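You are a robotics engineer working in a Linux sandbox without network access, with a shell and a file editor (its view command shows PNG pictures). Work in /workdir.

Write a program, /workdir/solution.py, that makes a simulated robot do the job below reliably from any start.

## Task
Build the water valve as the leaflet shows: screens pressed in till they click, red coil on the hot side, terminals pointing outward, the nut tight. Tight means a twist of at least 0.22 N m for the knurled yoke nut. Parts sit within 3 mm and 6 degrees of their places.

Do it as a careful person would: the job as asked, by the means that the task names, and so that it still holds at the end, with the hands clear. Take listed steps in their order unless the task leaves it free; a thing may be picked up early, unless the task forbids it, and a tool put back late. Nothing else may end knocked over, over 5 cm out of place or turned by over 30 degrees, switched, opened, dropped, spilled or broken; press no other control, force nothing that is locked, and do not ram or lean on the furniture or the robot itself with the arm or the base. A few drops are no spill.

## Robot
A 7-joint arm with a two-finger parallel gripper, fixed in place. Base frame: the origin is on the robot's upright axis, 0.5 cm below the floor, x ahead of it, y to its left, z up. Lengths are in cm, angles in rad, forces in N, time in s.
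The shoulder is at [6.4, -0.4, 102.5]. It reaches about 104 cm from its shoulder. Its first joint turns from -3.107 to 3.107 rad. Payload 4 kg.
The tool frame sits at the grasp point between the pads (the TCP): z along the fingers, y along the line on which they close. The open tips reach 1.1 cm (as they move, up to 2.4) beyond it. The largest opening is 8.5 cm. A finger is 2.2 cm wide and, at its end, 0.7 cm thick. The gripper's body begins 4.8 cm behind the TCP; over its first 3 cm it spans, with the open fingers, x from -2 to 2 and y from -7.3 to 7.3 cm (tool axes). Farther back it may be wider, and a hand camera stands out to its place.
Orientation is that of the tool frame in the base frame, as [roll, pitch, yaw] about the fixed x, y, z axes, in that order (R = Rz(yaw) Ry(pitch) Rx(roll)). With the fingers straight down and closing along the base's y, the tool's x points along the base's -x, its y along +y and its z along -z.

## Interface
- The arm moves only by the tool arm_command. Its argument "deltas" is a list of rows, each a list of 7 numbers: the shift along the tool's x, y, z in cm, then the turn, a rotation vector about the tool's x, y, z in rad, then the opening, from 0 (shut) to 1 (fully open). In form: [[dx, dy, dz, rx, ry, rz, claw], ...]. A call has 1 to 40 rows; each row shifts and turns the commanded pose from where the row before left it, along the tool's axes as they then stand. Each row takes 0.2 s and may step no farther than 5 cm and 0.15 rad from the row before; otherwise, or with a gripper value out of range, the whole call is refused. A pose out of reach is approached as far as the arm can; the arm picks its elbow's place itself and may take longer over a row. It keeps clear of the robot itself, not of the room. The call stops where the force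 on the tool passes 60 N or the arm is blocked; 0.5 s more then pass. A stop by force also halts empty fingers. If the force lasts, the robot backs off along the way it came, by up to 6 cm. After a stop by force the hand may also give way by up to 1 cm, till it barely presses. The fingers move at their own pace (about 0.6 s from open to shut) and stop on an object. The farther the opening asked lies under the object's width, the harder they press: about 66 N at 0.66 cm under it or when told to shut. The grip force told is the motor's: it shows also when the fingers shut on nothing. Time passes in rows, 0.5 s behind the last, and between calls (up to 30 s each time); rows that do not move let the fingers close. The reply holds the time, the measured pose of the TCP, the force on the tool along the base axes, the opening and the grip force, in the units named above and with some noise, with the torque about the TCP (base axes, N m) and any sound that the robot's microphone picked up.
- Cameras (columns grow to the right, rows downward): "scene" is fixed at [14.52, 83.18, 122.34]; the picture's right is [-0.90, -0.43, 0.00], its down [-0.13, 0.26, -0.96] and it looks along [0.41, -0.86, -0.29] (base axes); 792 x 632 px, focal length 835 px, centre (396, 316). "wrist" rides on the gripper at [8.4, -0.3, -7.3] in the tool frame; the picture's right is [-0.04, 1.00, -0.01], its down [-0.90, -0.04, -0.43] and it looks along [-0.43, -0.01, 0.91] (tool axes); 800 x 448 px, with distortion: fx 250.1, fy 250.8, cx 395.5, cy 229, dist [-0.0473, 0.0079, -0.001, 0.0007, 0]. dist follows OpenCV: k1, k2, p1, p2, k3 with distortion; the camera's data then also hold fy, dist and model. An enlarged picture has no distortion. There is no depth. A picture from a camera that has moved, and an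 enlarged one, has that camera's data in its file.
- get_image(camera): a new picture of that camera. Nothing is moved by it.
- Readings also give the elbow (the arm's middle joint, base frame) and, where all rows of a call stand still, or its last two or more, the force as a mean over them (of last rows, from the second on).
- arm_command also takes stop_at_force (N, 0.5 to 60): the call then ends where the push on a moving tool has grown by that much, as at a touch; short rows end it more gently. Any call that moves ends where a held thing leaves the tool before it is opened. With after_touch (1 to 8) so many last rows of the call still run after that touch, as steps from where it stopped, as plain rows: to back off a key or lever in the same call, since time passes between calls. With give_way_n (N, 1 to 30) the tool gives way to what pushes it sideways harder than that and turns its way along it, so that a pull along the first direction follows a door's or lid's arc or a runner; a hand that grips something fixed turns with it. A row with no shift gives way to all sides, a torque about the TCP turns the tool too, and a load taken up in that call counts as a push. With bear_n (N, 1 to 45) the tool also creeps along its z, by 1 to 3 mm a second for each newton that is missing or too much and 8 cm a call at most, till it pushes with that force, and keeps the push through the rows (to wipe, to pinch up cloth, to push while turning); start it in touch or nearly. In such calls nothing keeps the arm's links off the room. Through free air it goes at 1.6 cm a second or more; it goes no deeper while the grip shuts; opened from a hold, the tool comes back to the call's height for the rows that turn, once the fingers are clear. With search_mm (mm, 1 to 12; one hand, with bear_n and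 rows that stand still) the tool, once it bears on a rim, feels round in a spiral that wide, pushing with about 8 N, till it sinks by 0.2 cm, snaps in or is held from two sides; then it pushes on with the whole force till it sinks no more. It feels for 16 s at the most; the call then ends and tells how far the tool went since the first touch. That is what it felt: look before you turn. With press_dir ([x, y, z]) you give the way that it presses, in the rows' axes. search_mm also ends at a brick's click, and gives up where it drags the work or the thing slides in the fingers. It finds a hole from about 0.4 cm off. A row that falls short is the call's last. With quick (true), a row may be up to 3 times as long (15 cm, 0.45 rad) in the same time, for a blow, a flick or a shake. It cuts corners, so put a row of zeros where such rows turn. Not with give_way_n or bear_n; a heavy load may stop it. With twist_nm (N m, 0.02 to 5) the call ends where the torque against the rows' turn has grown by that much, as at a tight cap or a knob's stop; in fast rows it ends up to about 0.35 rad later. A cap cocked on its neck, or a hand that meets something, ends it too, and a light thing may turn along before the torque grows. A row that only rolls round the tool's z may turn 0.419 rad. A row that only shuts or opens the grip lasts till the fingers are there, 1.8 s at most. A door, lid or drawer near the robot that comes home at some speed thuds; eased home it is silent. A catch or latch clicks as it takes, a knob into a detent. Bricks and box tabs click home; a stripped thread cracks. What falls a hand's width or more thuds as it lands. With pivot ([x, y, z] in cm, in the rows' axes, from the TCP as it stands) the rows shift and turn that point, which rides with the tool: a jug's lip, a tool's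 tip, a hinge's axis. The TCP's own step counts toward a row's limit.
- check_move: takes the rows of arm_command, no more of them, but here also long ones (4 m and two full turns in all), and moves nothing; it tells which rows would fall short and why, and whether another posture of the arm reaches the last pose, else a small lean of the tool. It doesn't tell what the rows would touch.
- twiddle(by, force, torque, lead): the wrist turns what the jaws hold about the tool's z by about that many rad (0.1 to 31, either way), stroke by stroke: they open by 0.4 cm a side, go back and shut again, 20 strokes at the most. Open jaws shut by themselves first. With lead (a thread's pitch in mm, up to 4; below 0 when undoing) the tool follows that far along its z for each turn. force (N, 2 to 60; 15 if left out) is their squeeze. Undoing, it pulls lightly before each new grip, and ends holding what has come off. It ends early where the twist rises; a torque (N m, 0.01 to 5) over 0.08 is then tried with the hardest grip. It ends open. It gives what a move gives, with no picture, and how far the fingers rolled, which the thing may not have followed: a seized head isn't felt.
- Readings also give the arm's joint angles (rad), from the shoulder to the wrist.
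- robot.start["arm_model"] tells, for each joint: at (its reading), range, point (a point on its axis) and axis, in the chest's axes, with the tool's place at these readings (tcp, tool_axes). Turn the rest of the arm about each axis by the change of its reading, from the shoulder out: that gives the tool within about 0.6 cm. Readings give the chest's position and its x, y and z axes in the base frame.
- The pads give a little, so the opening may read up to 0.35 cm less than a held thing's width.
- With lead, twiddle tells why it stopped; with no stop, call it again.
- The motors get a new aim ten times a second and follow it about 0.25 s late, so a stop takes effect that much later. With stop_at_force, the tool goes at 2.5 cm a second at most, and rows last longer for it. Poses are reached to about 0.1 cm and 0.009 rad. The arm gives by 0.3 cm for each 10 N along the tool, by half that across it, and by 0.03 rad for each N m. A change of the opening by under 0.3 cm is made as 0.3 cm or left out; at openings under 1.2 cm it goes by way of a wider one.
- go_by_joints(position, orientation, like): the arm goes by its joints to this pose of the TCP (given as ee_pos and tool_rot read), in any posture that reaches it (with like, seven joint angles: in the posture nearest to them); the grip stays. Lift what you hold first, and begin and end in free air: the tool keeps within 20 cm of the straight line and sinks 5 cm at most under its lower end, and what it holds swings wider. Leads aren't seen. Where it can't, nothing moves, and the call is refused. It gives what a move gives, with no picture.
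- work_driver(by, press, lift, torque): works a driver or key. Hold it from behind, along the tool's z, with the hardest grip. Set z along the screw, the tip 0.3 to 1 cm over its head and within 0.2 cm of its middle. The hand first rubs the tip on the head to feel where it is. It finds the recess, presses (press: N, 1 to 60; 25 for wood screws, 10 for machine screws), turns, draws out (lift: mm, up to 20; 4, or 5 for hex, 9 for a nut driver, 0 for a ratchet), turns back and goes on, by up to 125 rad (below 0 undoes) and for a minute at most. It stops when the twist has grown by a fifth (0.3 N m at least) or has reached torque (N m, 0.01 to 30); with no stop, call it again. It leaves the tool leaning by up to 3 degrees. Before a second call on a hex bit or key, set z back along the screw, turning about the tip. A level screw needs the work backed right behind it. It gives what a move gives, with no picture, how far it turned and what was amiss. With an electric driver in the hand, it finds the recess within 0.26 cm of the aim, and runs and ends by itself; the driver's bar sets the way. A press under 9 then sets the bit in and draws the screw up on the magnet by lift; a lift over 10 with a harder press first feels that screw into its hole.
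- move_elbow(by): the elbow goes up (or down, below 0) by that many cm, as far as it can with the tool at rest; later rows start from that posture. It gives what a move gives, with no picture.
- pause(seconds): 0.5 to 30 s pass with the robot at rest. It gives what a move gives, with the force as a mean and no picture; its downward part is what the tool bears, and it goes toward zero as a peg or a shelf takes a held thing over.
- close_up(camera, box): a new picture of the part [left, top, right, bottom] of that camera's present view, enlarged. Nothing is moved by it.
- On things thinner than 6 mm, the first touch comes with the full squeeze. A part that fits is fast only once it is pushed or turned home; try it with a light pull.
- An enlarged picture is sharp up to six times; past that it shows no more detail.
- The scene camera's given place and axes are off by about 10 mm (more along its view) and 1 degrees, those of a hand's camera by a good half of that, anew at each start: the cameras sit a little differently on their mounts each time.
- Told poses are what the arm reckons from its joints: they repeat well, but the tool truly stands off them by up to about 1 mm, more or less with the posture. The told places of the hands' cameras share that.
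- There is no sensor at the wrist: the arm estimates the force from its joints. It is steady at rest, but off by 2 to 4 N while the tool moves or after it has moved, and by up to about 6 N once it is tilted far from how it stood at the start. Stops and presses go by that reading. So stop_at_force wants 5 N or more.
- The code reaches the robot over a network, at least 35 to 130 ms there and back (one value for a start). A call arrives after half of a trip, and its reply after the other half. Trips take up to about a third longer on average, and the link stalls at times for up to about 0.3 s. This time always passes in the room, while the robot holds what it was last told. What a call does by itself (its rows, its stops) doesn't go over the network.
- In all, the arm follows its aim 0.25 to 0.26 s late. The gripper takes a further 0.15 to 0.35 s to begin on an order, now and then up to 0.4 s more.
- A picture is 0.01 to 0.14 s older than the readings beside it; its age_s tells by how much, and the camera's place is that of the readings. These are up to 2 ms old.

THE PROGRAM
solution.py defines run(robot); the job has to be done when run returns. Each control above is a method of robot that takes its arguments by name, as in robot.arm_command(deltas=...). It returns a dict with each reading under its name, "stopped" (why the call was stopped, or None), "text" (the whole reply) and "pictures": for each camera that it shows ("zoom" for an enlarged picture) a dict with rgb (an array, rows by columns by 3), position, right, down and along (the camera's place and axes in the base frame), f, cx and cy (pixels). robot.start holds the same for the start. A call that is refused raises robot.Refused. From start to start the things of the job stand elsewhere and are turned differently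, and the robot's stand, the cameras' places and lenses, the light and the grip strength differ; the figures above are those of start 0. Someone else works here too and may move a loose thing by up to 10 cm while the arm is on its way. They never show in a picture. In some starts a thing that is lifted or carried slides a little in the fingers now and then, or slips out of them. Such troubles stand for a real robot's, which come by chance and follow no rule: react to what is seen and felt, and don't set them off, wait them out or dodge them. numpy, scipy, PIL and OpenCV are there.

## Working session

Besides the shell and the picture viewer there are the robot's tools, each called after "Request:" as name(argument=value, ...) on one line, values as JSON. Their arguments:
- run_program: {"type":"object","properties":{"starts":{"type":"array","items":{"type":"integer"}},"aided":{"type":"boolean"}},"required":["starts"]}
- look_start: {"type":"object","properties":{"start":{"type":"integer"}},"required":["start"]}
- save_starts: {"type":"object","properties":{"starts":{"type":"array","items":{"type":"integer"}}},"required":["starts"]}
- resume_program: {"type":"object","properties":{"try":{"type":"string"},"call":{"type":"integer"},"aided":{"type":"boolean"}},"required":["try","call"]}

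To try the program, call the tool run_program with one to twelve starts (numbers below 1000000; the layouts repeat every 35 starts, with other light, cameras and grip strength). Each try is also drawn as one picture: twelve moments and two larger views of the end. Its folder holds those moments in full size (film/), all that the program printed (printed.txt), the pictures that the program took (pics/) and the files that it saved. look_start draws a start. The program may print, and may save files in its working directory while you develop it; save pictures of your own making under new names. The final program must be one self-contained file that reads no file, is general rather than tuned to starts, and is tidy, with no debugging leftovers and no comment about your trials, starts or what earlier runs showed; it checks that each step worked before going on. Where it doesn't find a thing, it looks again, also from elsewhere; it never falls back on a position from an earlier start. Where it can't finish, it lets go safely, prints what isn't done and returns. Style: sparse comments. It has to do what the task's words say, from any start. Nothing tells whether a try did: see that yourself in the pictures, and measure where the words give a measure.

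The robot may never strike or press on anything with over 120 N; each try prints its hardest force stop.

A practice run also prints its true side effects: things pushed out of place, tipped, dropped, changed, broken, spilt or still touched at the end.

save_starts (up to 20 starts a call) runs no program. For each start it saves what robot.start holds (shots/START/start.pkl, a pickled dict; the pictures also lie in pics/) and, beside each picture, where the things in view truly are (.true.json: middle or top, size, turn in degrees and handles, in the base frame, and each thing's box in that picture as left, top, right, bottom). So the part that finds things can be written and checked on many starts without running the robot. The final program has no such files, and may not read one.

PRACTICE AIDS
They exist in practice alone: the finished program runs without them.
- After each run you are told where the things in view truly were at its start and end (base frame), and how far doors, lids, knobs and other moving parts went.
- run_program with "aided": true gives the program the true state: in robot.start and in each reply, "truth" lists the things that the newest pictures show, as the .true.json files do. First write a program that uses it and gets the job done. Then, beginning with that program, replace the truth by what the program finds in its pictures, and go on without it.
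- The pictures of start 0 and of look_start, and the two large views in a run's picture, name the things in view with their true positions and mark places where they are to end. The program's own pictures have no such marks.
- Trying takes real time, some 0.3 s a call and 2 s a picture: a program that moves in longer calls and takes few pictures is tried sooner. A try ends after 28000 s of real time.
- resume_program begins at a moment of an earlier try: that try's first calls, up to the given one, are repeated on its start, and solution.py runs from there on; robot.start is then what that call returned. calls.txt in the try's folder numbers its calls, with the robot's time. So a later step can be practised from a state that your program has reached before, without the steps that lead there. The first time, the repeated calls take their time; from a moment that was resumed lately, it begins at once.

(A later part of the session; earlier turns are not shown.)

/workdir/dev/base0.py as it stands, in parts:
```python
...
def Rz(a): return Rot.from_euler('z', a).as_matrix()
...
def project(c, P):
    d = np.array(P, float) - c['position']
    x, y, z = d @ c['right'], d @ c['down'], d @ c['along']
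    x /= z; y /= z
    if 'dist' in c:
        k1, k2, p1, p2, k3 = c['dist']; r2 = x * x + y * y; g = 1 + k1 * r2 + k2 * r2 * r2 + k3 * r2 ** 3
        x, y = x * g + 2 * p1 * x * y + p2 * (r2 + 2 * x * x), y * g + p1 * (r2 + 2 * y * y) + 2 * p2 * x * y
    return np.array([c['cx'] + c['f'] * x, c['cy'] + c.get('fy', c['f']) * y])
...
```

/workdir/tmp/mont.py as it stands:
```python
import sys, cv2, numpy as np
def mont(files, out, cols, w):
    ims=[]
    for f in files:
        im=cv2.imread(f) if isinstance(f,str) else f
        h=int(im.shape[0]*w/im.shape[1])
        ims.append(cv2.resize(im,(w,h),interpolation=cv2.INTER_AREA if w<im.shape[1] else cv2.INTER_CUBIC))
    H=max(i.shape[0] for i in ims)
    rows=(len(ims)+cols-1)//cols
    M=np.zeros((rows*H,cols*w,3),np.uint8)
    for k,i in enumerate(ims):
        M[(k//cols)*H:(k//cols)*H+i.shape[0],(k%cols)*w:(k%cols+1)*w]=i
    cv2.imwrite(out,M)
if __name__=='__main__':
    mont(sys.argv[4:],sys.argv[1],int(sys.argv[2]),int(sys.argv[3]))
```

```bash
cd /workdir; head -82 runs/006_start3/printed.txt | grep -v "^chest\|^elbow"| cut -c1-200
```

```text
move [ 52.  -25.  103.4] -> [ 52.   -25.13 103.34] [0.0056 0.001  0.0004] None [0.3, 0.3, 1.4] 8.53 []
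zero 4.4 [51.99, -25.08, 103.33] [-0.0006  0.     -0.0004] [1.0, 0.6, 0.9] 8.53 0.0 None
zero 5.2 [51.98, -25.07, 103.33] [-0.0006  0.     -0.0004] [1.0, 0.6, 1.0] 8.53 0.1 None
zero 6.0 [51.98, -25.07, 103.32] [-0.0006  0.     -0.0004] [0.9, 0.5, 0.9] 8.53 0.1 None
move [ 52.  -25.  103.4] -> [ 51.99 -25.06 103.44] [ 0.0006 -0.      0.0004] None [2.0, 0.7, 0.9] 8.53 []
move [ 52.  -25.  103.4] -> [ 51.97 -24.93 103.46] [ 0.0006 -0.      0.0004] None [1.2, -0.6, 0.5] 8.53 []
move [ 52.  -25.  103.4] -> [ 52.05 -25.01 103.33] [ 0.0006 -0.      0.0004] None [0.9, -1.5, 1.0] 8.53 []
move [ 52.  -25.  103.4] -> [ 51.94 -25.   103.46] [0.0006 0.002  0.0004] None [1.7, -0.7, 1.9] 8.53 []
x+.03 9.8 [51.99, -24.99, 103.37] [-0.0006  0.     -0.0004] [1.7, -0.1, 1.6] 8.53 0.1 None
x+.03 10.5 [51.99, -24.99, 103.37] [-0.0006  0.     -0.0004] [1.7, 0.0, 1.6] 8.53 0.1 None
x+.03 11.3 [52.05, -25.05, 103.37] [-0.0006  0.     -0.0004] [1.3, -0.4, 1.3] 8.53 0.1 None
x+.03 12.1 [52.05, -25.05, 103.37] [-0.0006  0.     -0.0004] [1.0, -0.3, 1.2] 8.53 0.1 None
x+.03 12.8 [52.1, -24.97, 103.37] [-0.0006  0.     -0.0004] [1.6, -0.7, 0.4] 8.53 0.0 None
x-.03 13.6 [52.09, -24.98, 103.37] [-0.0006  0.     -0.0004] [1.6, -0.8, 0.4] 8.53 0.0 None
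x-.03 14.3 [52.06, -25.07, 103.37] [-0.0006  0.     -0.0004] [2.3, -1.6, -0.5] 8.53 0.1 None
x-.03 15.1 [52.07, -25.06, 103.37] [-0.0006  0.     -0.0004] [2.2, -1.6, -0.5] 8.53 0.0 None
x-.03 15.9 [51.99, -25.0, 103.4] [-0.0006  0.     -0.0004] [0.8, -1.4, 0.0] 8.53 0.0 None
x-.03 16.6 [51.99, -25.0, 103.4] [-0.0006  0.     -0.0004] [0.8, -1.6, 0.1] 8.53 0.0 None
y+.03 17.4 [51.99, -25.0, 103.39] [-0.0006  0.     -0.0004] [0.9, -1.4, 0.0] 8.53 0.0 None
y+.03 18.1 [51.99, -25.0, 103.4] [-0.0006  0.     -0.0004] [0.7, -1.4, 0.0] 8.53 0.0 None
y+.03 18.9 [51.99, -25.0, 103.4] [-0.0006  0.     -0.0004] [0.7, -1.6, 0.0] 8.53 0.1 None
y+.03 19.7 [51.9, -24.95, 103.41] [-0.0006  0.     -0.0004] [1.6, -1.0, 0.8] 8.53 0.1 None
y-.03 20.4 [51.98, -24.85, 103.4] [-0.0006  0.     -0.0004] [1.1, -0.5, 0.4] 8.53 0.1 None
y-.03 21.2 [51.9, -24.93, 103.39] [-0.0006  0.     -0.0004] [1.1, -0.6, 1.0] 8.53 0.0 None
y-.03 21.9 [51.96, -24.98, 103.37] [-0.0006  0.     -0.0004] [0.4, 0.3, 0.2] 8.53 0.1 None
y-.03 22.7 [51.96, -24.98, 103.38] [-0.0006  0.     -0.0004] [0.4, 0.3, 0.1] 8.53 0.0 None
down1 23.5 [51.94, -25.04, 102.35] [-0.0006  0.     -0.0004] [0.7, 0.6, 0.8] 8.53 0.1 None
down1 24.2 [51.94, -25.0, 101.37] [-0.0006  0.     -0.0004] [1.1, -0.9, 1.9] 8.53 0.0 None
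down1 25.0 [51.92, -25.04, 100.39] [-0.0006  0.     -0.0004] [1.9, 0.2, 0.8] 8.53 0.0 None
down1 25.7 [51.97, -25.0, 99.4] [-0.0006  0.     -0.0004] [1.0, -0.4, 1.1] 8.53 0.0 None
down1 26.5 [51.96, -25.01, 98.35] [-0.0006  0.     -0.0004] [2.2, 0.3, 1.7] 8.53 0.2 None
up1 27.3 [51.97, -25.01, 99.44] [-0.0006 -0.002  -0.0004] [1.4, 0.7, 0.9] 8.53 0.2 None
up1 28.0 [51.95, -25.03, 100.41] [-0.0006  0.     -0.0004] [0.4, 0.4, 1.4] 8.53 0.0 None
up1 28.8 [51.98, -24.99, 101.4] [-0.0006  0.     -0.0004] [0.2, 0.3, 0.9] 8.53 0.1 None
claw 29.6 [51.96, -24.99, 101.42] [-0.0006  0.     -0.0004] [0.3, 0.2, 0.9] 8.53 0.1 None
claw 31.0 [51.96, -24.99, 101.42] [-0.0006  0.     -0.0004] [0.2, 0.3, 0.9] 4.28 0.0 None
claw 32.2 [51.96, -24.99, 101.42] [-0.0006  0.     -0.0004] [0.3, 0.2, 0.9] 1.68 0.0 None
claw 33.2 [51.96, -24.99, 101.42] [-0.0006  0.     -0.0004] [0.4, 0.2, 1.1] 0.0 29.5 None
move [ 52.  -25.   85.4] -> [ 52.01 -25.04  85.36] [ 0.0006 -0.002   0.0004] None [0.6, 0.5, 2.0] 0.0 []
touch 39.5 [51.99, -25.06, 83.79] [-0.0006  0.     -0.0004] [1.3, 0.6, 1.3] 0.0 29.4 stopped in row 21: the force on the tool changed by as much as was asked; the commanded pose now lies on the row's 
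time: 39.5
ee_pos: [51.99, -25.06, 83.79]
tool_rot: [3.141, 0.0, 3.142]
force: [1.3, 0.6, 1.3]
torque: [-0.04, 0.06, 0.33]
grip_width: 0.0
grip_force: 29.4
joint angles: [-1.08, 1.089, -1.225, 1.492, 1.044, 1.304, 2.887]
joints allow a turn about the tool's z of: [6.283, -0.175]
stopped in row 21: the force on the tool changed by as much as was asked; the commanded pose now lies on the row's line, as far along as the tool got
up.05 40.3 [52.0, -25.08, 83.79] [-0.0006  0.     -0.0004] [1.5, 0.5, 0.9] 0.0 29.1 None
up.05 41.0 [51.99, -25.09, 83.91] [-0.0006  0.     -0.0004] [1.6, 0.9, 0.6] 0.0 29.0 None
up.05 41.8 [51.99, -25.09, 83.91] [-0.0006  0.     -0.0004] [1.7, 0.8, 0.7] 0.0 29.7 None
up.05 42.5 [52.0, -25.08, 84.0] [-0.0006  0.     -0.0004] [1.3, 1.0, 0.1] 0.0 29.7 None
up.05 43.3 [52.0, -25.08, 84.0] [-0.0006  0.     -0.0004] [1.2, 0.9, 0.1] 0.0 29.5 None
bear 45.5 [51.99, -25.08, 83.79] [ 0.0016 -0.     -0.0004] [-0.2, 0.5, 8.6] 0.0 29.6 None
time: 45.5
ee_pos: [51.99, -25.08, 83.79]
tool_rot: [-3.14, 0.0, 3.142]
force: [-0.2, 0.5, 8.6]
mean force: [0.11, 0.56, 7.35]
torque: [0.08, 0.19, 0.19]
grip_width: 0.0
grip_force: 29.6
joint angles: [-1.08, 1.089, -1.223, 1.494, 1.044, 1.302, 2.887]
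joints allow a turn about the tool's z of: [6.283, -0.175]
zero 46.2 [51.99, -25.08, 83.79] [ 0.0016 -0.     -0.0004] [-0.1, 0.4, 8.7] 0.0 29.9 None
zero 47.0 [51.99, -25.08, 83.79] [ 0.0016 -0.     -0.0004] [-0.2, 0.5, 8.6] 0.0 29.6 None
move [ 52.  -25.  103.4] -> [ 52.04 -24.93 102.94] [ 0.0036 -0.      0.0004] None [1.4, 0.3, 1.4] 8.53 []
move [ 60.    9.  101.4] -> [ 60.06   8.91 101.35] [-0.0066  0.002  -0.0026] None [2.0, 0.6, 1.3] 8.53 []
[-0.318, 0.864, -1.208, 1.103, 0.798, 1.625, 2.47] [6.109, -0.698]
move [ 60.    9.  101.4] -> [ 60.01   9.08 101.4 ] [-0.0016 -0.     -0.0006] None [1.2, 0.4, 0.2] 8.53 []
[-0.283, 0.803, -1.051, 1.103, 0.674, 1.567, 1.738] [5.411, -1.571]
move [ 60.    9.  101.4] -> [ 60.01   8.91 101.42] [-0.0036 -0.004  -0.0046] None [1.2, 0.0, -0.1] 8.53 []
[-0.239, 0.745, -0.883, 1.103, 0.548, 1.518, 1.014] [4.538, -2.269]
move [ 60.    9.  101.4] -> [ 59.96   9.05 101.37] [-0.0016  0.      0.0014] None [1.8, -0.1, 1.1] 8.53 []
```

```bash
cd /workdir
python3 - <<'E'
import sys,glob,cv2,pickle
sys.path.insert(0,'tmp')
from mont import mont
F=sorted(glob.glob('runs/006_start3/*.pkl'))
I=[pickle.load(open(f,'rb'))['pictures']['zoom']['rgb'][:,:,::-1] for f in F]
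print(len(I))
mont([I[i] for i in (0,1,2,3,4,6,7,11,12,13,14)]+[I[15][100:544]],'tmp/m.jpg',3,640)
E
```

```text
16
```

View /workdir/tmp/m.jpg

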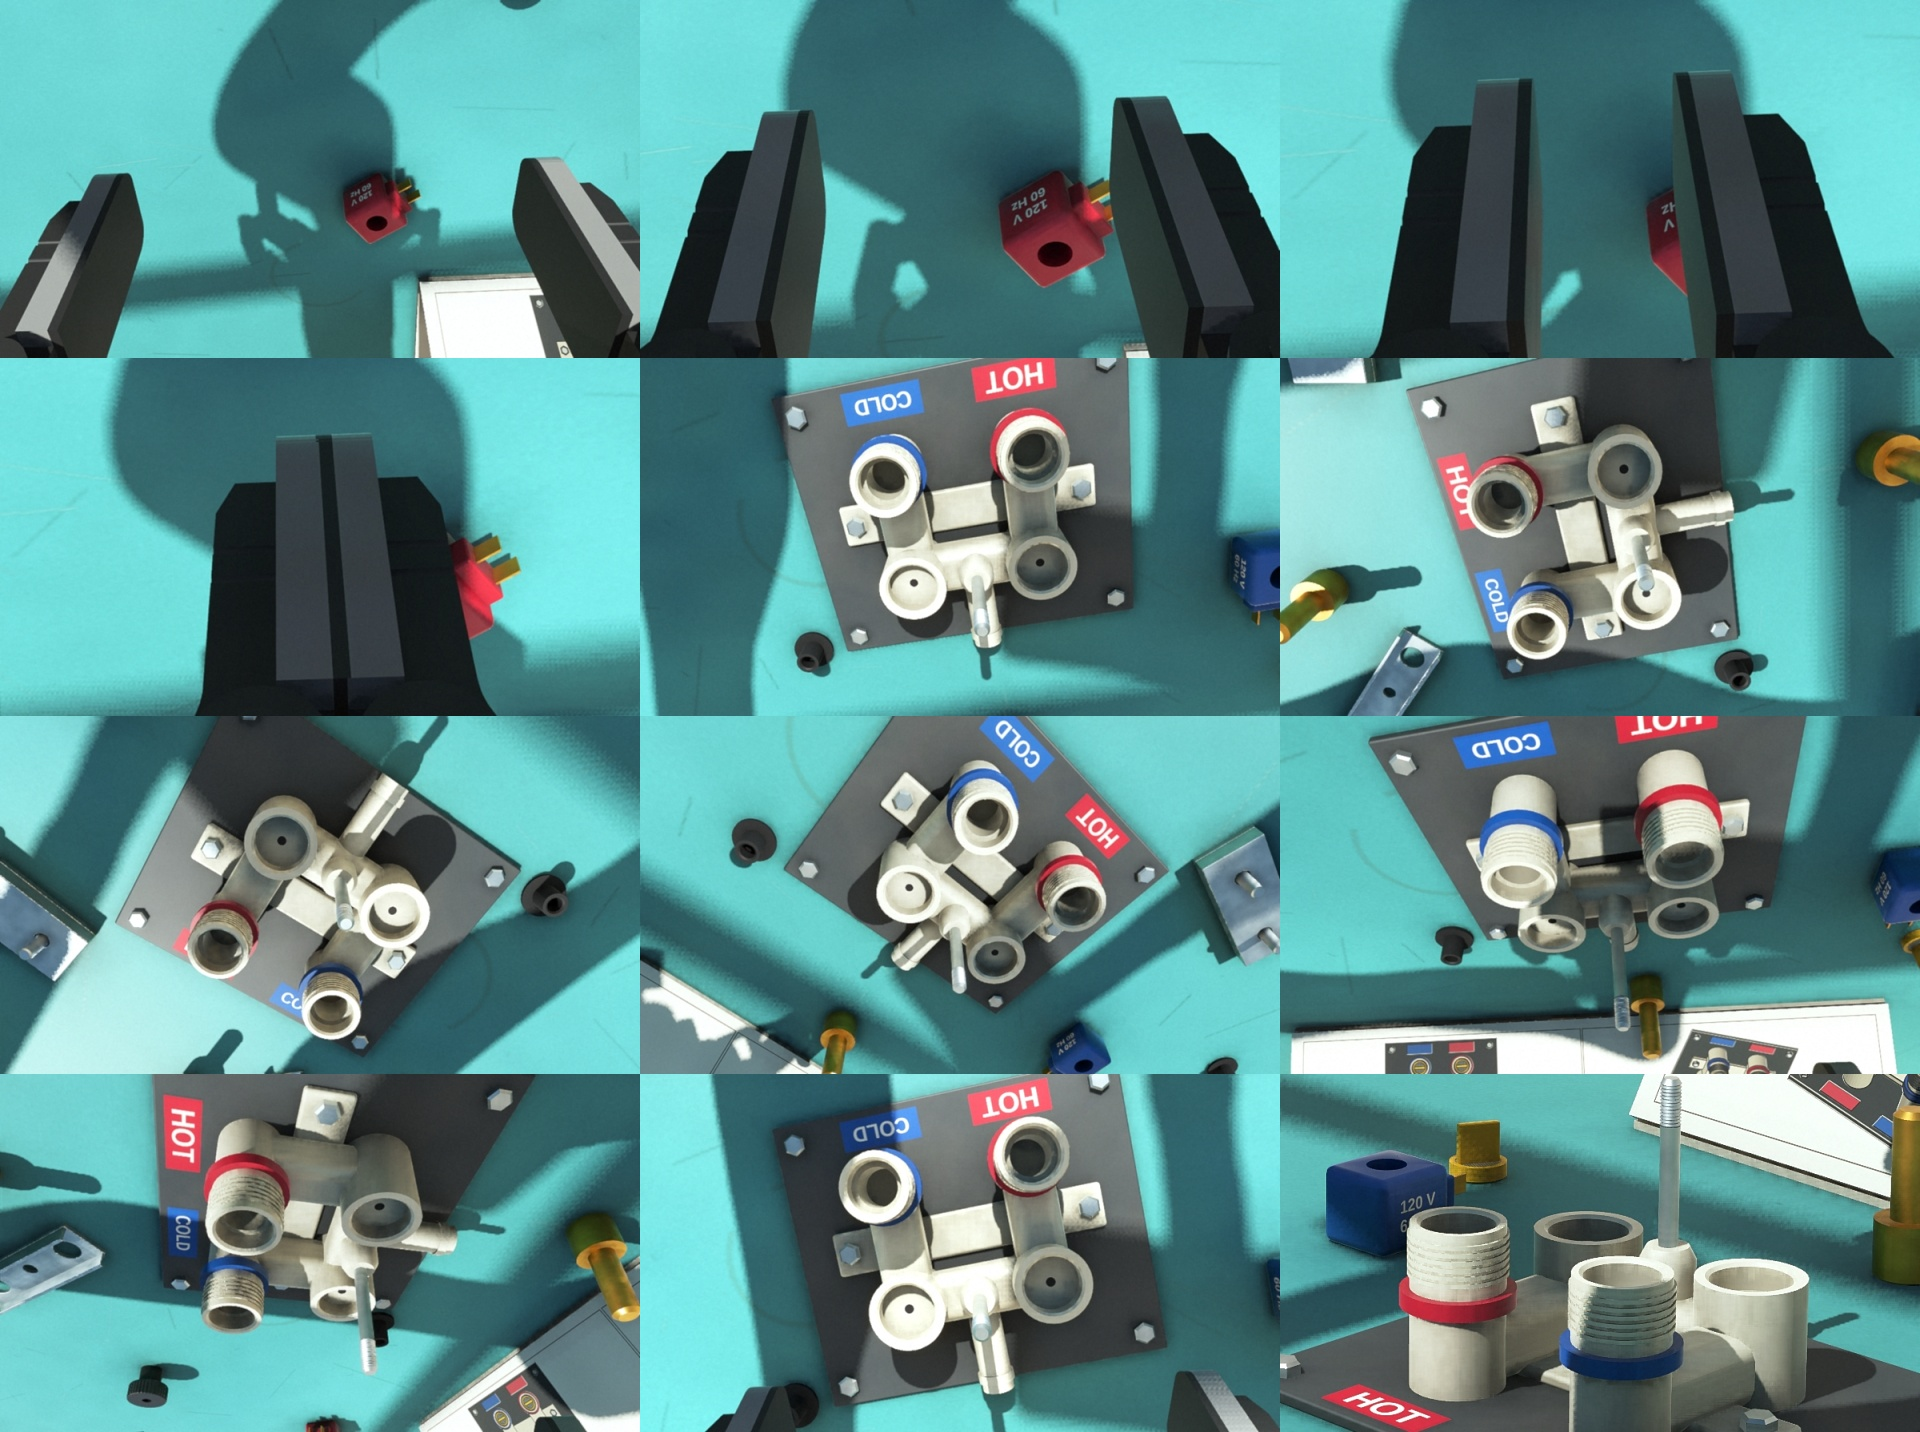

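```bash
cd /workdir; mkdir -p src; cat > src/10_geom.py <<'E'
"""Builds the water valve: screens, diaphragms, plungers, guides, coils, yoke, nut. Lengths in cm."""
import itertools
from functools import cached_property

import cv2
import numpy as np
from numpy.linalg import inv, norm
from scipy import ndimage
from scipy.spatial.transform import Rotation

PI = np.pi
UP = np.array([0., 0., 1.])


class Failed(Exception):
    """A step did not work; it may be tried again."""


# ---------------------------------------------------------------- frames

def frame(shift=(0, 0, 0), turn=(0, 0, 0)):
    T = np.eye(4)
    T[:3, :3] = cv2.Rodrigues(np.array(turn, float))[0]
    T[:3, 3] = shift
    return T


def spin(yaw):
    return frame(turn=(0, 0, yaw))


def pitch(angle):
    return frame(turn=(0, angle, 0))


def raised(T, height):
    return frame((0, 0, height)) @ T


def apply(T, points):
    return np.asarray(points, float) @ T[:3, :3].T + T[:3, 3]


def rotvec(T):
    return Rotation.from_matrix(T[:3, :3]).as_rotvec()


def wrap(angle):
    return (angle + PI) % (2 * PI) - PI


def bearing(v):
    return np.arctan2(v[1], v[0])


def unit(v):
    return v / np.maximum(norm(v, axis=-1, keepdims=True), 1e-9)


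def ramp(x, low, high):
    return np.clip((x - low) / (high - low), 0, 1)


def circle(radius, z, x=0., y=0., n=24):
    a = np.arange(n) * 2 * PI / n
    return np.c_[x + radius * np.cos(a), y + radius * np.sin(a), np.full(n, z)]

E
cat > src/20_shape.py <<'E'

# ---------------------------------------------------------------- shapes

class Shape:
    """Upright cylinders and boxes, with the edges that a camera can see on them."""

    def __init__(self, step=0.12):
        self.step = step
        self.cylinders, self.boxes, self.hulls = [], [], []
        self.points, self.tangents = np.zeros((0, 3)), np.zeros((0, 3))

    def _edge(self, points, tangents):
        self.points = np.r_[self.points, points]
        self.tangents = np.r_[self.tangents, np.broadcast_to(tangents, points.shape)]
        return self

    def _along(self, a, b):
        a, b = np.array(a, float), np.array(b, float)
        n = max(1, round(norm(b - a) / self.step))
        return a + np.outer((np.arange(n) + .5) / n, b - a)

    def line(self, *corners):
        for a, b in zip(corners, corners[1:]):
            self._edge(self._along(a, b), unit(np.subtract(b, a)))
        return self

    def ring(self, radius, z, x=0., y=0.):
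        points = circle(radius, z, x, y, max(20, round(2 * PI * radius / self.step)))
        return self._edge(points, np.cross(UP, points - (x, y, z)) / radius)

    def cylinder(self, radius, z0, z1, x=0., y=0., colour=None, rims=(0, 1)):
        self.cylinders.append((radius, z0, z1, np.array([x, y])))
        self.hulls.append((np.r_[circle(radius, z0, x, y), circle(radius, z1, x, y)], colour))
        for i in rims:
            self.ring(radius, (z0, z1)[i], x, y)
        return self

    def box(self, xs, ys, zs, colour=None, edges=True):
        corners = np.array(list(itertools.product(xs, ys, zs)), float)
        self.boxes.append((corners.min(0), corners.max(0)))
        self.hulls.append((corners, colour))
        for a, b in itertools.combinations(corners, 2):
            if edges and np.count_nonzero(a != b) == 1:
                self.line(a, b)
        return self

    def hides(self, points, eye, slack=0.012):
        ray = eye - points
        ray[np.abs(ray) < 1e-9] = 1e-9
        hidden = np.zeros(len(points), bool)
        for low, high in self.boxes:
            a, b = (low + slack - points) / ray, (high - slack - points) / ray
            hidden |= np.maximum(np.minimum(a, b).max(1), 0) < np.maximum(a, b).min(1)
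        flat = (ray[:, :2] ** 2).sum(1)
        for radius, z0, z1, centre in self.cylinders:
            off = points[:, :2] - centre
            mid = -(off * ray[:, :2]).sum(1) / flat
            half = np.sqrt(np.maximum(mid ** 2 - ((off ** 2).sum(1) - (radius - slack) ** 2) / flat, 0))
            a, b = (z0 + slack - points[:, 2]) / ray[:, 2], (z1 - slack - points[:, 2]) / ray[:, 2]
            enter = np.maximum(np.maximum(mid - half, np.minimum(a, b)), 0)
            hidden |= enter < np.minimum(mid + half, np.maximum(a, b))
        return hidden

    def edges(self, eye):
        points, tangents = [self.points], [self.tangents]
        for radius, z0, z1, centre in self.cylinders:
            off = eye[:2] - centre
            if norm(off) > 1.5 * radius:
                for a in bearing(off) + np.arccos(radius / norm(off)) * np.array([-1, 1]):
                    x, y = centre + radius * np.array([np.cos(a), np.sin(a)])
                    points.append(self._along((x, y, z0), (x, y, z1)))
                    tangents.append(np.broadcast_to(UP, points[-1].shape))
        points, tangents = np.concatenate(points), np.concatenate(tangents)
        seen = ~self.hides(points, eye)
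        return points[seen], tangents[seen]

    @cached_property
    def corners(self):
        return np.concatenate([hull for hull, _ in self.hulls])

E
cat > src/40_view.py <<'E'

# ---------------------------------------------------------------- pictures

class View:
    """A picture and the told pose of its camera."""

    def __init__(self, picture):
        self.rgb = np.ascontiguousarray(picture['rgb'], np.uint8)
        self.size = np.array(self.rgb.shape[1::-1])
        self.focal = np.array([picture['f'], picture.get('fy', picture['f'])], float)
        self.centre = np.array([picture['cx'], picture['cy']], float)
        self.dist = np.array(picture.get('dist', np.zeros(5)), float)
        axes = np.array([picture['right'], picture['down'], picture['along']], float).T
        self.told = frame(picture['position'], Rotation.from_matrix(axes).as_rotvec())
        self.pose = self.told

    def pixels(self, points):
        """Pixels of points that are given in the camera's frame."""
        depth = np.maximum(points[..., 2], .1)
        x, y = np.clip(points[..., 0] / depth, -4, 4), np.clip(points[..., 1] / depth, -4, 4)
        if self.dist.any():
            k1, k2, p1, p2, k3 = self.dist
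            rr = x * x + y * y
            gain = np.maximum(1 + rr * (k1 + rr * (k2 + rr * k3)), .7)
            x, y = (x * gain + 2 * p1 * x * y + p2 * (rr + 2 * x * x),
                    y * gain + 2 * p2 * x * y + p1 * (rr + 2 * y * y))
        return np.stack([x, y], -1) * self.focal + self.centre

    def project(self, points):
        return self.pixels(apply(inv(self.pose), points))

    def inside(self, uv, margin=0):
        return ((uv >= margin) & (uv <= self.size - 1 - margin)).all(-1)

    def on_level(self, uv, z):
        """Where the rays of these pixels meet the height z."""
        uv = np.asarray(uv, float)
        rays = np.concatenate([(uv - self.centre) / self.focal, np.ones(uv.shape[:-1] + (1,))], -1)
        for _ in range(25 if self.dist.any() else 0):
            rays[..., :2] -= .4 * (self.pixels(rays) - uv) / self.focal
        rays = rays @ self.pose[:3, :3].T
        return self.pose[:3, 3] + rays * (z - self.pose[2, 3]) / np.minimum(rays[..., 2:], -.05)

    @cached_property
    def log(self):
        return np.log(cv2.GaussianBlur(self.rgb.astype(np.float32), (0, 0), .7) + 25)

    def nearest_edges(self, uv, normals, reach):
        """Distance along each normal to the likeliest edge, and how clear that edge is."""
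        step = max(.5, reach / 10)
        offsets = np.arange(-26, 27) * step
        sideways = np.linspace(-1, 1, 5)[:, None, None, None] * (2 + step) * (normals[:, ::-1] * (1, -1))[:, None]
        grid = (uv[:, None] + offsets[:, None] * normals[:, None] + sideways).astype(np.float32)
        profile = cv2.remap(self.log, grid.reshape(-1, len(offsets), 2), None, cv2.INTER_LINEAR,
                            borderMode=cv2.BORDER_REPLICATE).reshape(5, len(uv), -1, 3).mean(0)
        slope = ndimage.gaussian_filter1d(profile, 1., axis=1, order=1, mode='nearest')
        strength = norm(slope - .5 * slope.mean(-1, keepdims=True), axis=-1) / min(step, 1.)
        clear = strength ** 2 / (strength ** 2 + .025 ** 2)
        peak = strength >= ndimage.maximum_filter1d(strength, 3, axis=1)
        merit = peak * clear * strength ** .25 * np.exp(-.5 * (offsets / reach) ** 2)
        rows, best = np.arange(len(uv)), merit[:, 1:-1].argmax(1) + 1
        a, b, c = (strength[rows, best + k] for k in (-1, 0, 1))
        fine = np.clip((a - c) / np.minimum(2 * (a - 2 * b + c), -1e-9), -.5, .5)
        return offsets[best] + fine * step, clear[rows, best] * (merit[rows, best] > 0)


def outline(view, shape, M, covers=()):
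    """The visible edge points of a shape that M puts in the camera's frame, their pixels and normals."""
    points, tangents = shape.edges(inv(M)[:3, 3])
    uv = view.pixels(apply(M, points))
    keep = view.inside(uv, 3)
    for cover, C in covers:
        keep &= ~cover.hides(apply(inv(C) @ M, points), inv(C)[:3, 3])
    points, tangents, uv = points[keep], tangents[keep], uv[keep]
    along = unit(view.pixels(apply(M, points + .01 * tangents)) - uv)
    return points, uv, along[:, ::-1] * (1, -1)


def fit(scene, spread, reaches=(.15, .1, .06, .04, .025, .02), start=None):
    """Adjusts x till the shapes of scene(x), a list of (view, shape, M, covers), lie on the pictures' edges.

    spread is how far each entry of x may lie from zero. Gives x and, for each item, the share of edges found.
    """
    spread = np.array(spread, float)
    free = np.flatnonzero(spread)
    x = np.zeros(len(spread)) if start is None else np.array(start, float)
    for reach in reaches:
        matches, weights, widths, shares = [], [], [], []
        for view, shape, M, covers in scene(x):
            points, uv, normals = outline(view, shape, M, covers)
            offset = clear = np.zeros(0)
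            zoom = width = 1.
            if len(points):
                zoom = view.focal[0] / max(apply(M, points)[:, 2].mean(), 1.)
                width = max(1.5, reach * zoom)
                offset, clear = view.nearest_edges(uv, normals, width)
            matches.append((points, uv + offset[:, None] * normals, normals / zoom))
            weights.append(clear)
            widths.append(np.full(len(points), .7 * width / zoom))
            shares.append((np.sqrt(clear) * (np.abs(offset) < width)).sum() / max(len(points), 12))

        def misses(x):
            return np.concatenate([((view.pixels(apply(M, points)) - goal) * normals).sum(1)
                                   for (view, _, M, _), (points, goal, normals) in zip(scene(x), matches)])

        weights, widths, miss = np.concatenate(weights), np.concatenate(widths), misses(x)
        J = np.array([(misses(x + 1e-4 * np.eye(len(x))[i]) - miss) / 1e-4 for i in free]).T
        change = np.zeros(len(free))
        for soften in (4, 2, 1, 1):
            w = weights / (1 + ((miss + J @ change) / widths / soften) ** 2) ** 2 / (3 * widths) ** 2
            change = -np.linalg.solve((J.T * w) @ J + np.diag(spread[free] ** -2.),
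                                      (J.T * w) @ miss + x[free] / spread[free] ** 2)
        x[free] += change
    return x, np.array(shares)

E
cat > dev/lib.py <<'E'
import glob, pickle, sys, json, os
exec(compile(''.join(open(f).read() for f in sorted(glob.glob('/workdir/src/*.py'))), 'all_src', 'exec'))
sys.path.insert(0, '/workdir/tmp')
from mont import mont
np.set_printoptions(suppress=True, linewidth=200, precision=3)
def load(f):
    o = pickle.load(open(f, 'rb'))
    v = View(list(o['pictures'].values())[0]); v.o = o
    return v
def draw(items, views=None):
    ims = {}
    for v, s, M, c in items:
        im = ims.setdefault(id(v), v.rgb[:, :, ::-1].copy())
        for u in outline(v, s, M, c)[1]:
            cv2.circle(im, tuple(int(a) for a in np.round(u * 16)), 14, (255, 0, 255), -1, cv2.LINE_AA, 4)
    return list(ims.values())
def tri(obs):
    A = np.zeros((3, 3)); b = np.zeros(3)
    for v, uv in obs:
        d = unit(v.on_level(uv, 0) - v.pose[:3, 3]); P = np.eye(3) - np.outer(d, d); A += P; b += P @ v.pose[:3, 3]
    return np.linalg.solve(A, b)
E
cat > tmp/t1.py <<'E'
exec(open('/workdir/dev/lib.py').read())
V=[load(f) for f in sorted(glob.glob('runs/006_start3/*.pkl'))]
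P=dict(hd=[(4,(500,255)),(6,(430,139))],cd=[(4,(342.5,280)),(6,(457.5,294))],hi=[(4,(495,126)),(6,(276,182))],ci=[(4,(305,157.5)),(6,(322.5,335))],
 stud=[(4,(426,339)),(6,(455,280))],b1=[(4,(272.5,347.5)),(6,(550,339))],b2=[(4,(195,75)),(6,(292,385))],c1=[(4,(165,50)),(6,(278,401))],c2=[(4,(257.5,366)),(6,(574,349))],
 l1=[(4,(251,45)),(6,(261,337))],l2=[(4,(347,27)),(6,(243,269))],l3=[(4,(354,67)),(6,(283,261))],hr=[(4,(501,262)),(6,(431,141))])
Q={k:tri([(V[i],u) for i,u in o]) for k,o in P.items()}
o=(Q['hd']+Q['cd'])/2; y=bearing(Q['hd']-Q['cd'])-PI/2; T=frame((o[0],o[1],81.4),(0,0,y)); print(o,y)
for k in Q: print(k,apply(inv(T),Q[k])/(1.08,1.08,1.055))
for v in V[:15]:
    p,R=v.o['pose']; Tt=np.eye(4);Tt[:3,:3]=R;Tt[:3,3]=p; X=inv(Tt)@v.told; print(X[:3,3],np.round(rotvec(X)*1000,1))
E
python3 tmp/t1.py
```

```text
[61.451  9.561 86.519] 0.11830017057426745
hd [-0.     2.789  4.882]
cd [-0.    -2.789  4.823]
hi [-4.792  2.83   6.602]
ci [-4.802 -2.84   6.1  ]
stud [-0.06  -0.037  9.966]
b1 [ 3.406 -6.565  2.661]
b2 [-7.385 -6.393  2.905]
c1 [-8.288 -7.231  2.591]
c2 [ 4.437 -7.563  2.154]
l1 [-8.034 -4.268  2.478]
l2 [-7.92  -1.117  2.495]
l3 [-6.53  -1.247  1.884]
hr [0.04  2.778 5.325]
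[ 8.35  -0.222 -7.62 ] [-366.  -377.4 1598. ]
[ 8.35  -0.212 -7.62 ] [-366.  -377.4 1597.9]
[ 8.35  -0.222 -7.62 ] [-366.  -377.4 1598. ]
[ 8.35  -0.222 -7.62 ] [-366.  -377.4 1598. ]
[ 8.354 -0.262 -7.615] [-365.8 -375.7 1596.7]
[ 8.362 -0.274 -7.61 ] [-365.4 -375.7 1597.7]
[ 8.346 -0.289 -7.616] [-365.8 -376.2 1595.9]
[ 8.354 -0.282 -7.6  ] [-364.8 -375.2 1596. ]
[ 8.349 -0.235 -7.585] [-366.4 -376.5 1597.6]
[ 8.344 -0.266 -7.602] [-366.7 -377.7 1596.7]
[ 8.313 -0.266 -7.623] [-364.4 -376.9 1597. ]
[ 8.331 -0.263 -7.6  ] [-366.7 -379.1 1597.7]
[ 8.339 -0.252 -7.61 ] [-366.6 -376.  1597.6]
[ 8.36  -0.258 -7.638] [-365.9 -374.1 1597.7]
[ 8.341 -0.236 -7.616] [-365.5 -377.7 1597. ]
```

```bash
cd /workdir; cat > tmp/t1.py <<'E'
exec(open('/workdir/dev/lib.py').read())
from scipy.optimize import least_squares
V=[load(f) for f in sorted(glob.glob('runs/006_start3/*.pkl'))]
off={4:(640,358),6:(1280,358),7:(0,716),11:(640,716),12:(1280,716),13:(0,1074),14:(640,1074)}
P=dict(hd={4:(1040,562),6:(1624,469),7:(282,841),11:(994,956),12:(1681,906),13:(379,1207),14:(1051,1282)},
cd={4:(914,582),6:(1646,593),7:(393,911),11:(909,888),13:(341,1291),14:(909,1309)},
stud={4:(981,629),6:(1644,582),7:(344,922),11:(959,985),12:(1622,1026),13:(369,1366),14:(981,1332)},
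bbc={4:(858,636),6:(1720,629),7:(495,877),14:(849,1387),11:(805,861)},bbh={4:(1115,597),11:(995,1001),12:(1755,903),13:(499,1098),14:(1144,1333)},
bfc={4:(796,418),6:(1514,666),7:(360,1042),12:(1403,763),13:(180,1284),14:(794,1146)},bfh={6:(1433,408),7:(139,917),11:(1146,873),14:(1099,1083)},
cfc={4:(772,398),12:(1369,741),14:(772,1131)},cbh={4:(1133,607),11:(995,1015),14:(1166,1348)},cfh={6:(1407,390),7:(116,920),11:(1168,873)},cbc={4:(846,651),7:(520,873),14:(835,1407)},
l1={4:(841,394),12:(1455,738),14:(839,1125)},l2={4:(918,380),12:(1552,723),14:(915,1111)},l3={4:(923,412),12:(1557,755),14:(921,1141)},l4={4:(848,427),12:(1464,768),14:(845,1155)},
hi={4:(1036,459),6:(1501,504),7:(219,946),11:(1077,905),12:(1683,871),13:(246,1226),14:(1034,1153)},ci={4:(884,484),6:(1538,626),7:(331,1009),11:(986,823),12:(1517,883),13:(232,1309),14:(873,1186)},
hr={4:(1043,567),6:(1626,470),7:(277,843),11:(996,961),12:(1684,915),13:(384,1214),14:(1055,1285)},cr={4:(912,587),6:(1650,598),7:(395,914),11:(906,891),12:(1552,932),13:(343,1300),14:(905,1313)})
P={k:[(V[i],(np.array(u)-off[i]+.5)*1.25-.5) for i,u in o.items()] for k,o in P.items()}
def res(x):
    global Q
    for v in V: v.pose=v.told@frame(x[:3],x[3:])
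    Q={k:tri(o) for k,o in P.items()}
    return np.concatenate([v.project(Q[k])-u for k,o in P.items() for v,u in o])
r=least_squares(res,np.zeros(6),loss='soft_l1'); print(r.x,r.fun.std()); res(r.x)
o=(Q['hd']+Q['cd'])/2; y=bearing(Q['cbh']+Q['cfh']-Q['cbc']-Q['cfc'])-PI/2; T=frame((o[0],o[1],81.4),(0,0,y)); print(o,y)
for k in Q: print(k,apply(inv(T),Q[k])/(1.08,1.08,1.055))
E
python3 tmp/t1.py
python3 - <<'E'
import json,glob,os,numpy as np
from scipy.optimize import linprog
rows={}
for s in os.listdir('/workdir/shots'):
    d={}
    for c in ('scene','wrist'):
        for t in json.load(open(f'/workdir/shots/{s}/pics/000_{c}.true.json'))['things']: d[t['name']]=t['size']
    rows[int(s)]=d
names=['coil yoke','diaphragm','plunger','plunger guide','red coil','inlet screen','knurled yoke nut','plunger rack']
for axes,ref,val in (((0,1),('coil yoke',0),8.8),((2,),('plunger guide',2),5.5)):
  keys=[(n,a) for n in names for a in axes]; S=sorted(rows); A=[];b=[]
  for i,s in enumerate(S):
    for j,(n,a) in enumerate(keys):
      if n in rows[s]:
        r=np.zeros(len(keys)+len(S)); r[j]=1;r[len(keys)+i]=1; v=rows[s][n][a]
        A+= [r,-r]; b+=[np.log(v+.0505),-np.log(v-.0505)]
  bounds=[(None,None)]*len(A[0]); bounds[keys.index(ref)]=(np.log(val),)*2
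  for j,k in list(enumerate(keys))+[(len(keys)+3,'start3')]:
    c=np.zeros(len(A[0])); c[j]=1
    lo=linprog(c,A,b,bounds=bounds);hi=linprog(-c,A,b,bounds=bounds)
    print(k,(round(np.exp(lo.fun),3),round(np.exp(-hi.fun),3)) if lo.success else 'infeasible',end='; ')
E
```

```text
[ 0.056 -0.208  0.021  0.017 -0.013 -0.013] 1.6803459103852583
[61.445  9.49  84.597] 0.12018300807939464
hd [-0.008  2.997  3.074]
cd [ 0.008 -2.997  2.987]
stud [-0.025 -0.013  8.654]
bbc [ 3.723 -7.203  0.11 ]
bbh [3.577 7.002 0.611]
bfc [-7.95  -7.044  0.645]
bfh [-7.994  6.957  0.457]
cfc [-8.902 -7.992  0.289]
cbh [4.467 7.925 0.449]
cfh [-8.87   7.898  0.428]
cbc [ 4.5   -7.931  0.466]
l1 [-8.515 -4.803  0.41 ]
l2 [-8.449 -1.227  0.372]
l3 [-7.088 -1.278  0.37 ]
l4 [-7.124 -4.894  0.342]
hi [-5.123  2.993  5.068]
ci [-5.139 -3.     4.766]
hr [0.024 3.084 3.57 ]
cr [ 0.081 -3.067  3.48 ]
('coil yoke', 0) (np.float64(8.8), np.float64(8.8)); ('coil yoke', 1) (np.float64(2.594), np.float64(2.617)); ('diaphragm', 0) (np.float64(2.188), np.float64(2.211)); ('diaphragm', 1) (np.float64(2.188), np.float64(2.211)); ('plunger', 0) (np.float64(0.653), np.float64(0.662)); ('plunger', 1) (np.float64(0.653), np.float64(0.662)); ('plunger guide', 0) (np.float64(2.188), np.float64(2.211)); ('plunger guide', 1) (np.float64(2.188), np.float64(2.211)); ('red coil', 0) (np.float64(4.489), np.float64(4.51)); ('red coil', 1) (np.float64(2.787), np.float64(2.807)); ('inlet screen', 0) (np.float64(1.971), np.float64(1.984)); ('inlet screen', 1) (np.float64(1.971), np.float64(1.984)); ('knurled yoke nut', 0) (np.float64(2.787), np.float64(2.807)); ('knurled yoke nut', 1) (np.float64(2.787), np.float64(2.807)); ('plunger rack', 0) (np.float64(7.985), np.float64(8.04)); ('plunger rack', 1) (np.float64(3.194), np.float64(3.209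)); start3 (np.float64(1.076), np.float64(1.085)); ('coil yoke', 2) (np.float64(1.082), np.float64(1.12)); ('diaphragm', 2) (np.float64(1.687), np.float64(1.711)); ('plunger', 2) (np.float64(2.776), np.float64(2.82)); ('plunger guide', 2) (np.float64(5.5), np.float64(5.5)); ('red coil', 2) (np.float64(2.585), np.float64(2.622)); ('inlet screen', 2) (np.float64(1.982), np.float64(2.043)); ('knurled yoke nut', 2) (np.float64(2.491), np.float64(2.519)); ('plunger rack', 2) (np.float64(1.372), np.float64(1.412)); start3 (np.float64(1.045), np.float64(1.063)); 
```

```bash
cd /workdir
cat > tmp/t2.py <<'E'
exec(open('/workdir/dev/lib.py').read())
V=[load(f) for f in sorted(glob.glob('runs/006_start3/*.pkl'))][4:15]
body=Shape()
for y in (-3,3):
    body.cylinder(1.5,.4,3.55,0,y).cylinder(1.33,.4,4.8,-5.15,y).box((-5,0),(y-1,y+1),(.4,2.4))
body.cylinder(.3,3,8.6).box((0,4.7),(-.8,.8),(.8,2.4)).box((-1,1),(-3,3),(.4,2.4))
F={}
def ring(r,z): return Shape().ring(r,z,0,0)
# name: shape, list of offsets, spreads (dx,dy,dz,sx,sy)
F['dot']=(ring(.2,3.0),0); F['bowl_in']=(ring(1.18,3.7),0); F['bowl_out']=(ring(1.5,3.7),0)
F['in_in']=(ring(1.05,4.95),-5.15);F['in_out']=(ring(1.33,4.95),-5.15);F['band']=(Shape().cylinder(1.58,2.8,3.2),-5.15)
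plate=Shape(.25).line((-6.7,-8,.4),(6.7,-8,.4),(6.7,8,.4),(-6.7,8,.4),(-6.7,-8,.4))
label=Shape().line((-.7,-1.8,.4),(.7,-1.8,.4),(.7,1.8,.4),(-.7,1.8,.4),(-.7,-1.8,.4))
stud=Shape().cylinder(.3,4.2,8.7,rims=(1,))
F['label']=(label,-7.8)
names=list(F)+['plate','stud']
def scene(x):
    T=frame(np.array([61.445,9.49,81.4])+x[6:9],(0,0,.12+x[9]))@np.diag([1.08,1.08,1.055,1]); out=[]
    fix=frame(np.array([0.056,-0.208,0.021])+x[:3],np.array([0.017,-0.013,-0.013])+x[3:6])
    Ls=[]
    for j,n in enumerate(names):
        q=x[12+5*j:17+5*j]
        S=np.diag([1+q[3],1+q[3]+q[4],1,1])
        if n in F:
            for s in (-1,1): Ls.append((F[n][0],frame((F[n][1]+q[0],s*(3+q[1]),q[2]))@S,n))
        else: Ls.append((plate if n=='plate' else stud,frame(q[:3]+((-2.2,0,0) if n=='plate' else 0))@S,n))
    for i,v in enumerate(V):
        e=x[12+5*len(names)+3*i:][:3]
        M=np.diag([1+x[10],1+x[10]+x[11],1,1])@inv(v.told@fix@frame(e))@T
        for sh,L,n in Ls: out.append((v,sh,M@L,[] if n in('dot','stud') else [(body,M)]))
    return out
for fs in (0,.02):
  sp=[.5]*3+[.02]*3+[.3,.3,0,.02,fs,fs/4]
  for n in names: sp+={'dot':[0,.1,.2,.2,0],'plate':[.1,.1,.2,.02,.02],'label':[.1,.1,.2,.05,.05],'stud':[.1,.1,.3,.2,0]}.get(n,[.1,.1,.2,.05,0])
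  sp+=[.02]*(3*len(V))
  x,sh=fit(scene,sp,(.1,.08,.06,.04,.03,.02,.02))
  print(x[:3]+[0.056,-0.208,0.021],x[3:6]+[0.017,-0.013,-0.013],x[6:10],x[10:12]*100)
  for j,n in enumerate(names): print(n,x[12+5*j:17+5*j])
  print(x[12+5*len(names):].reshape(-1,3).T); print(sh.reshape(len(V),-1).mean(0))
I=draw(scene(x)); mont([I[i] for i in (2,8,9,10)],'tmp/m.jpg',2,800)
E
time python3 tmp/t2.py
```

```text
[ 0.054 -0.25  -0.147] [ 0.014 -0.013 -0.009] [ 0.003 -0.013  0.     0.002] [0. 0.]
dot [ 0.     0.012 -0.003 -0.163  0.   ]
bowl_in [ 0.003  0.011 -0.02  -0.031  0.   ]
bowl_out [0.01  0.015 0.088 0.048 0.   ]
in_in [-0.07   0.013  0.13  -0.028  0.   ]
in_out [-0.092  0.009  0.03   0.051  0.   ]
band [-0.086  0.01   0.062  0.018  0.   ]
label [-0.128  0.011  0.032  0.024 -0.011]
plate [ 0.033  0.004 -0.052  0.011 -0.008]
stud [-0.001 -0.002  0.079 -0.018  0.   ]
[[ 0.01   0.015  0.012 -0.001 -0.004 -0.001  0.001 -0.008  0.003 -0.031  0.004]
 [ 0.007  0.005 -0.005  0.002 -0.001  0.001 -0.009 -0.004 -0.003  0.006  0.002]
 [ 0.001  0.001  0.001 -0.003  0.001  0.003  0.001  0.004 -0.008  0.001 -0.004]]
[0.997 0.996 0.913 0.966 0.894 0.93  0.917 0.915 0.712 0.746 0.898 0.899 0.97  0.97  0.874 0.851]
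[ 0.053 -0.245 -0.167] [ 0.015 -0.013 -0.009] [ 0.002 -0.012  0.     0.002] [ 0.161 -0.007]
dot [ 0.     0.01  -0.003 -0.164  0.   ]
bowl_in [ 0.003  0.008 -0.021 -0.031  0.   ]
bowl_out [0.01  0.013 0.087 0.047 0.   ]
in_in [-0.067  0.011  0.129 -0.028  0.   ]
in_out [-0.088  0.006  0.029  0.051  0.   ]
band [-0.083  0.008  0.062  0.018  0.   ]
label [-0.123  0.009  0.031  0.023 -0.011]
plate [ 0.034  0.005 -0.051  0.01  -0.008]
stud [-0.001 -0.002  0.079 -0.019  0.   ]
[[ 0.01   0.015  0.011 -0.001 -0.004 -0.001  0.001 -0.008  0.003 -0.031  0.005]
 [ 0.008  0.005 -0.005  0.002 -0.003  0.001 -0.01  -0.005 -0.002  0.006  0.004]
 [ 0.002  0.001  0.001 -0.003  0.     0.002  0.     0.004 -0.007  0.002 -0.003]]
[0.997 0.996 0.913 0.966 0.894 0.931 0.917 0.91  0.713 0.747 0.897 0.9   0.971 0.97  0.876 0.851]
real	0m9.655s
user	0m11.290s
sys	0m0.225s
```

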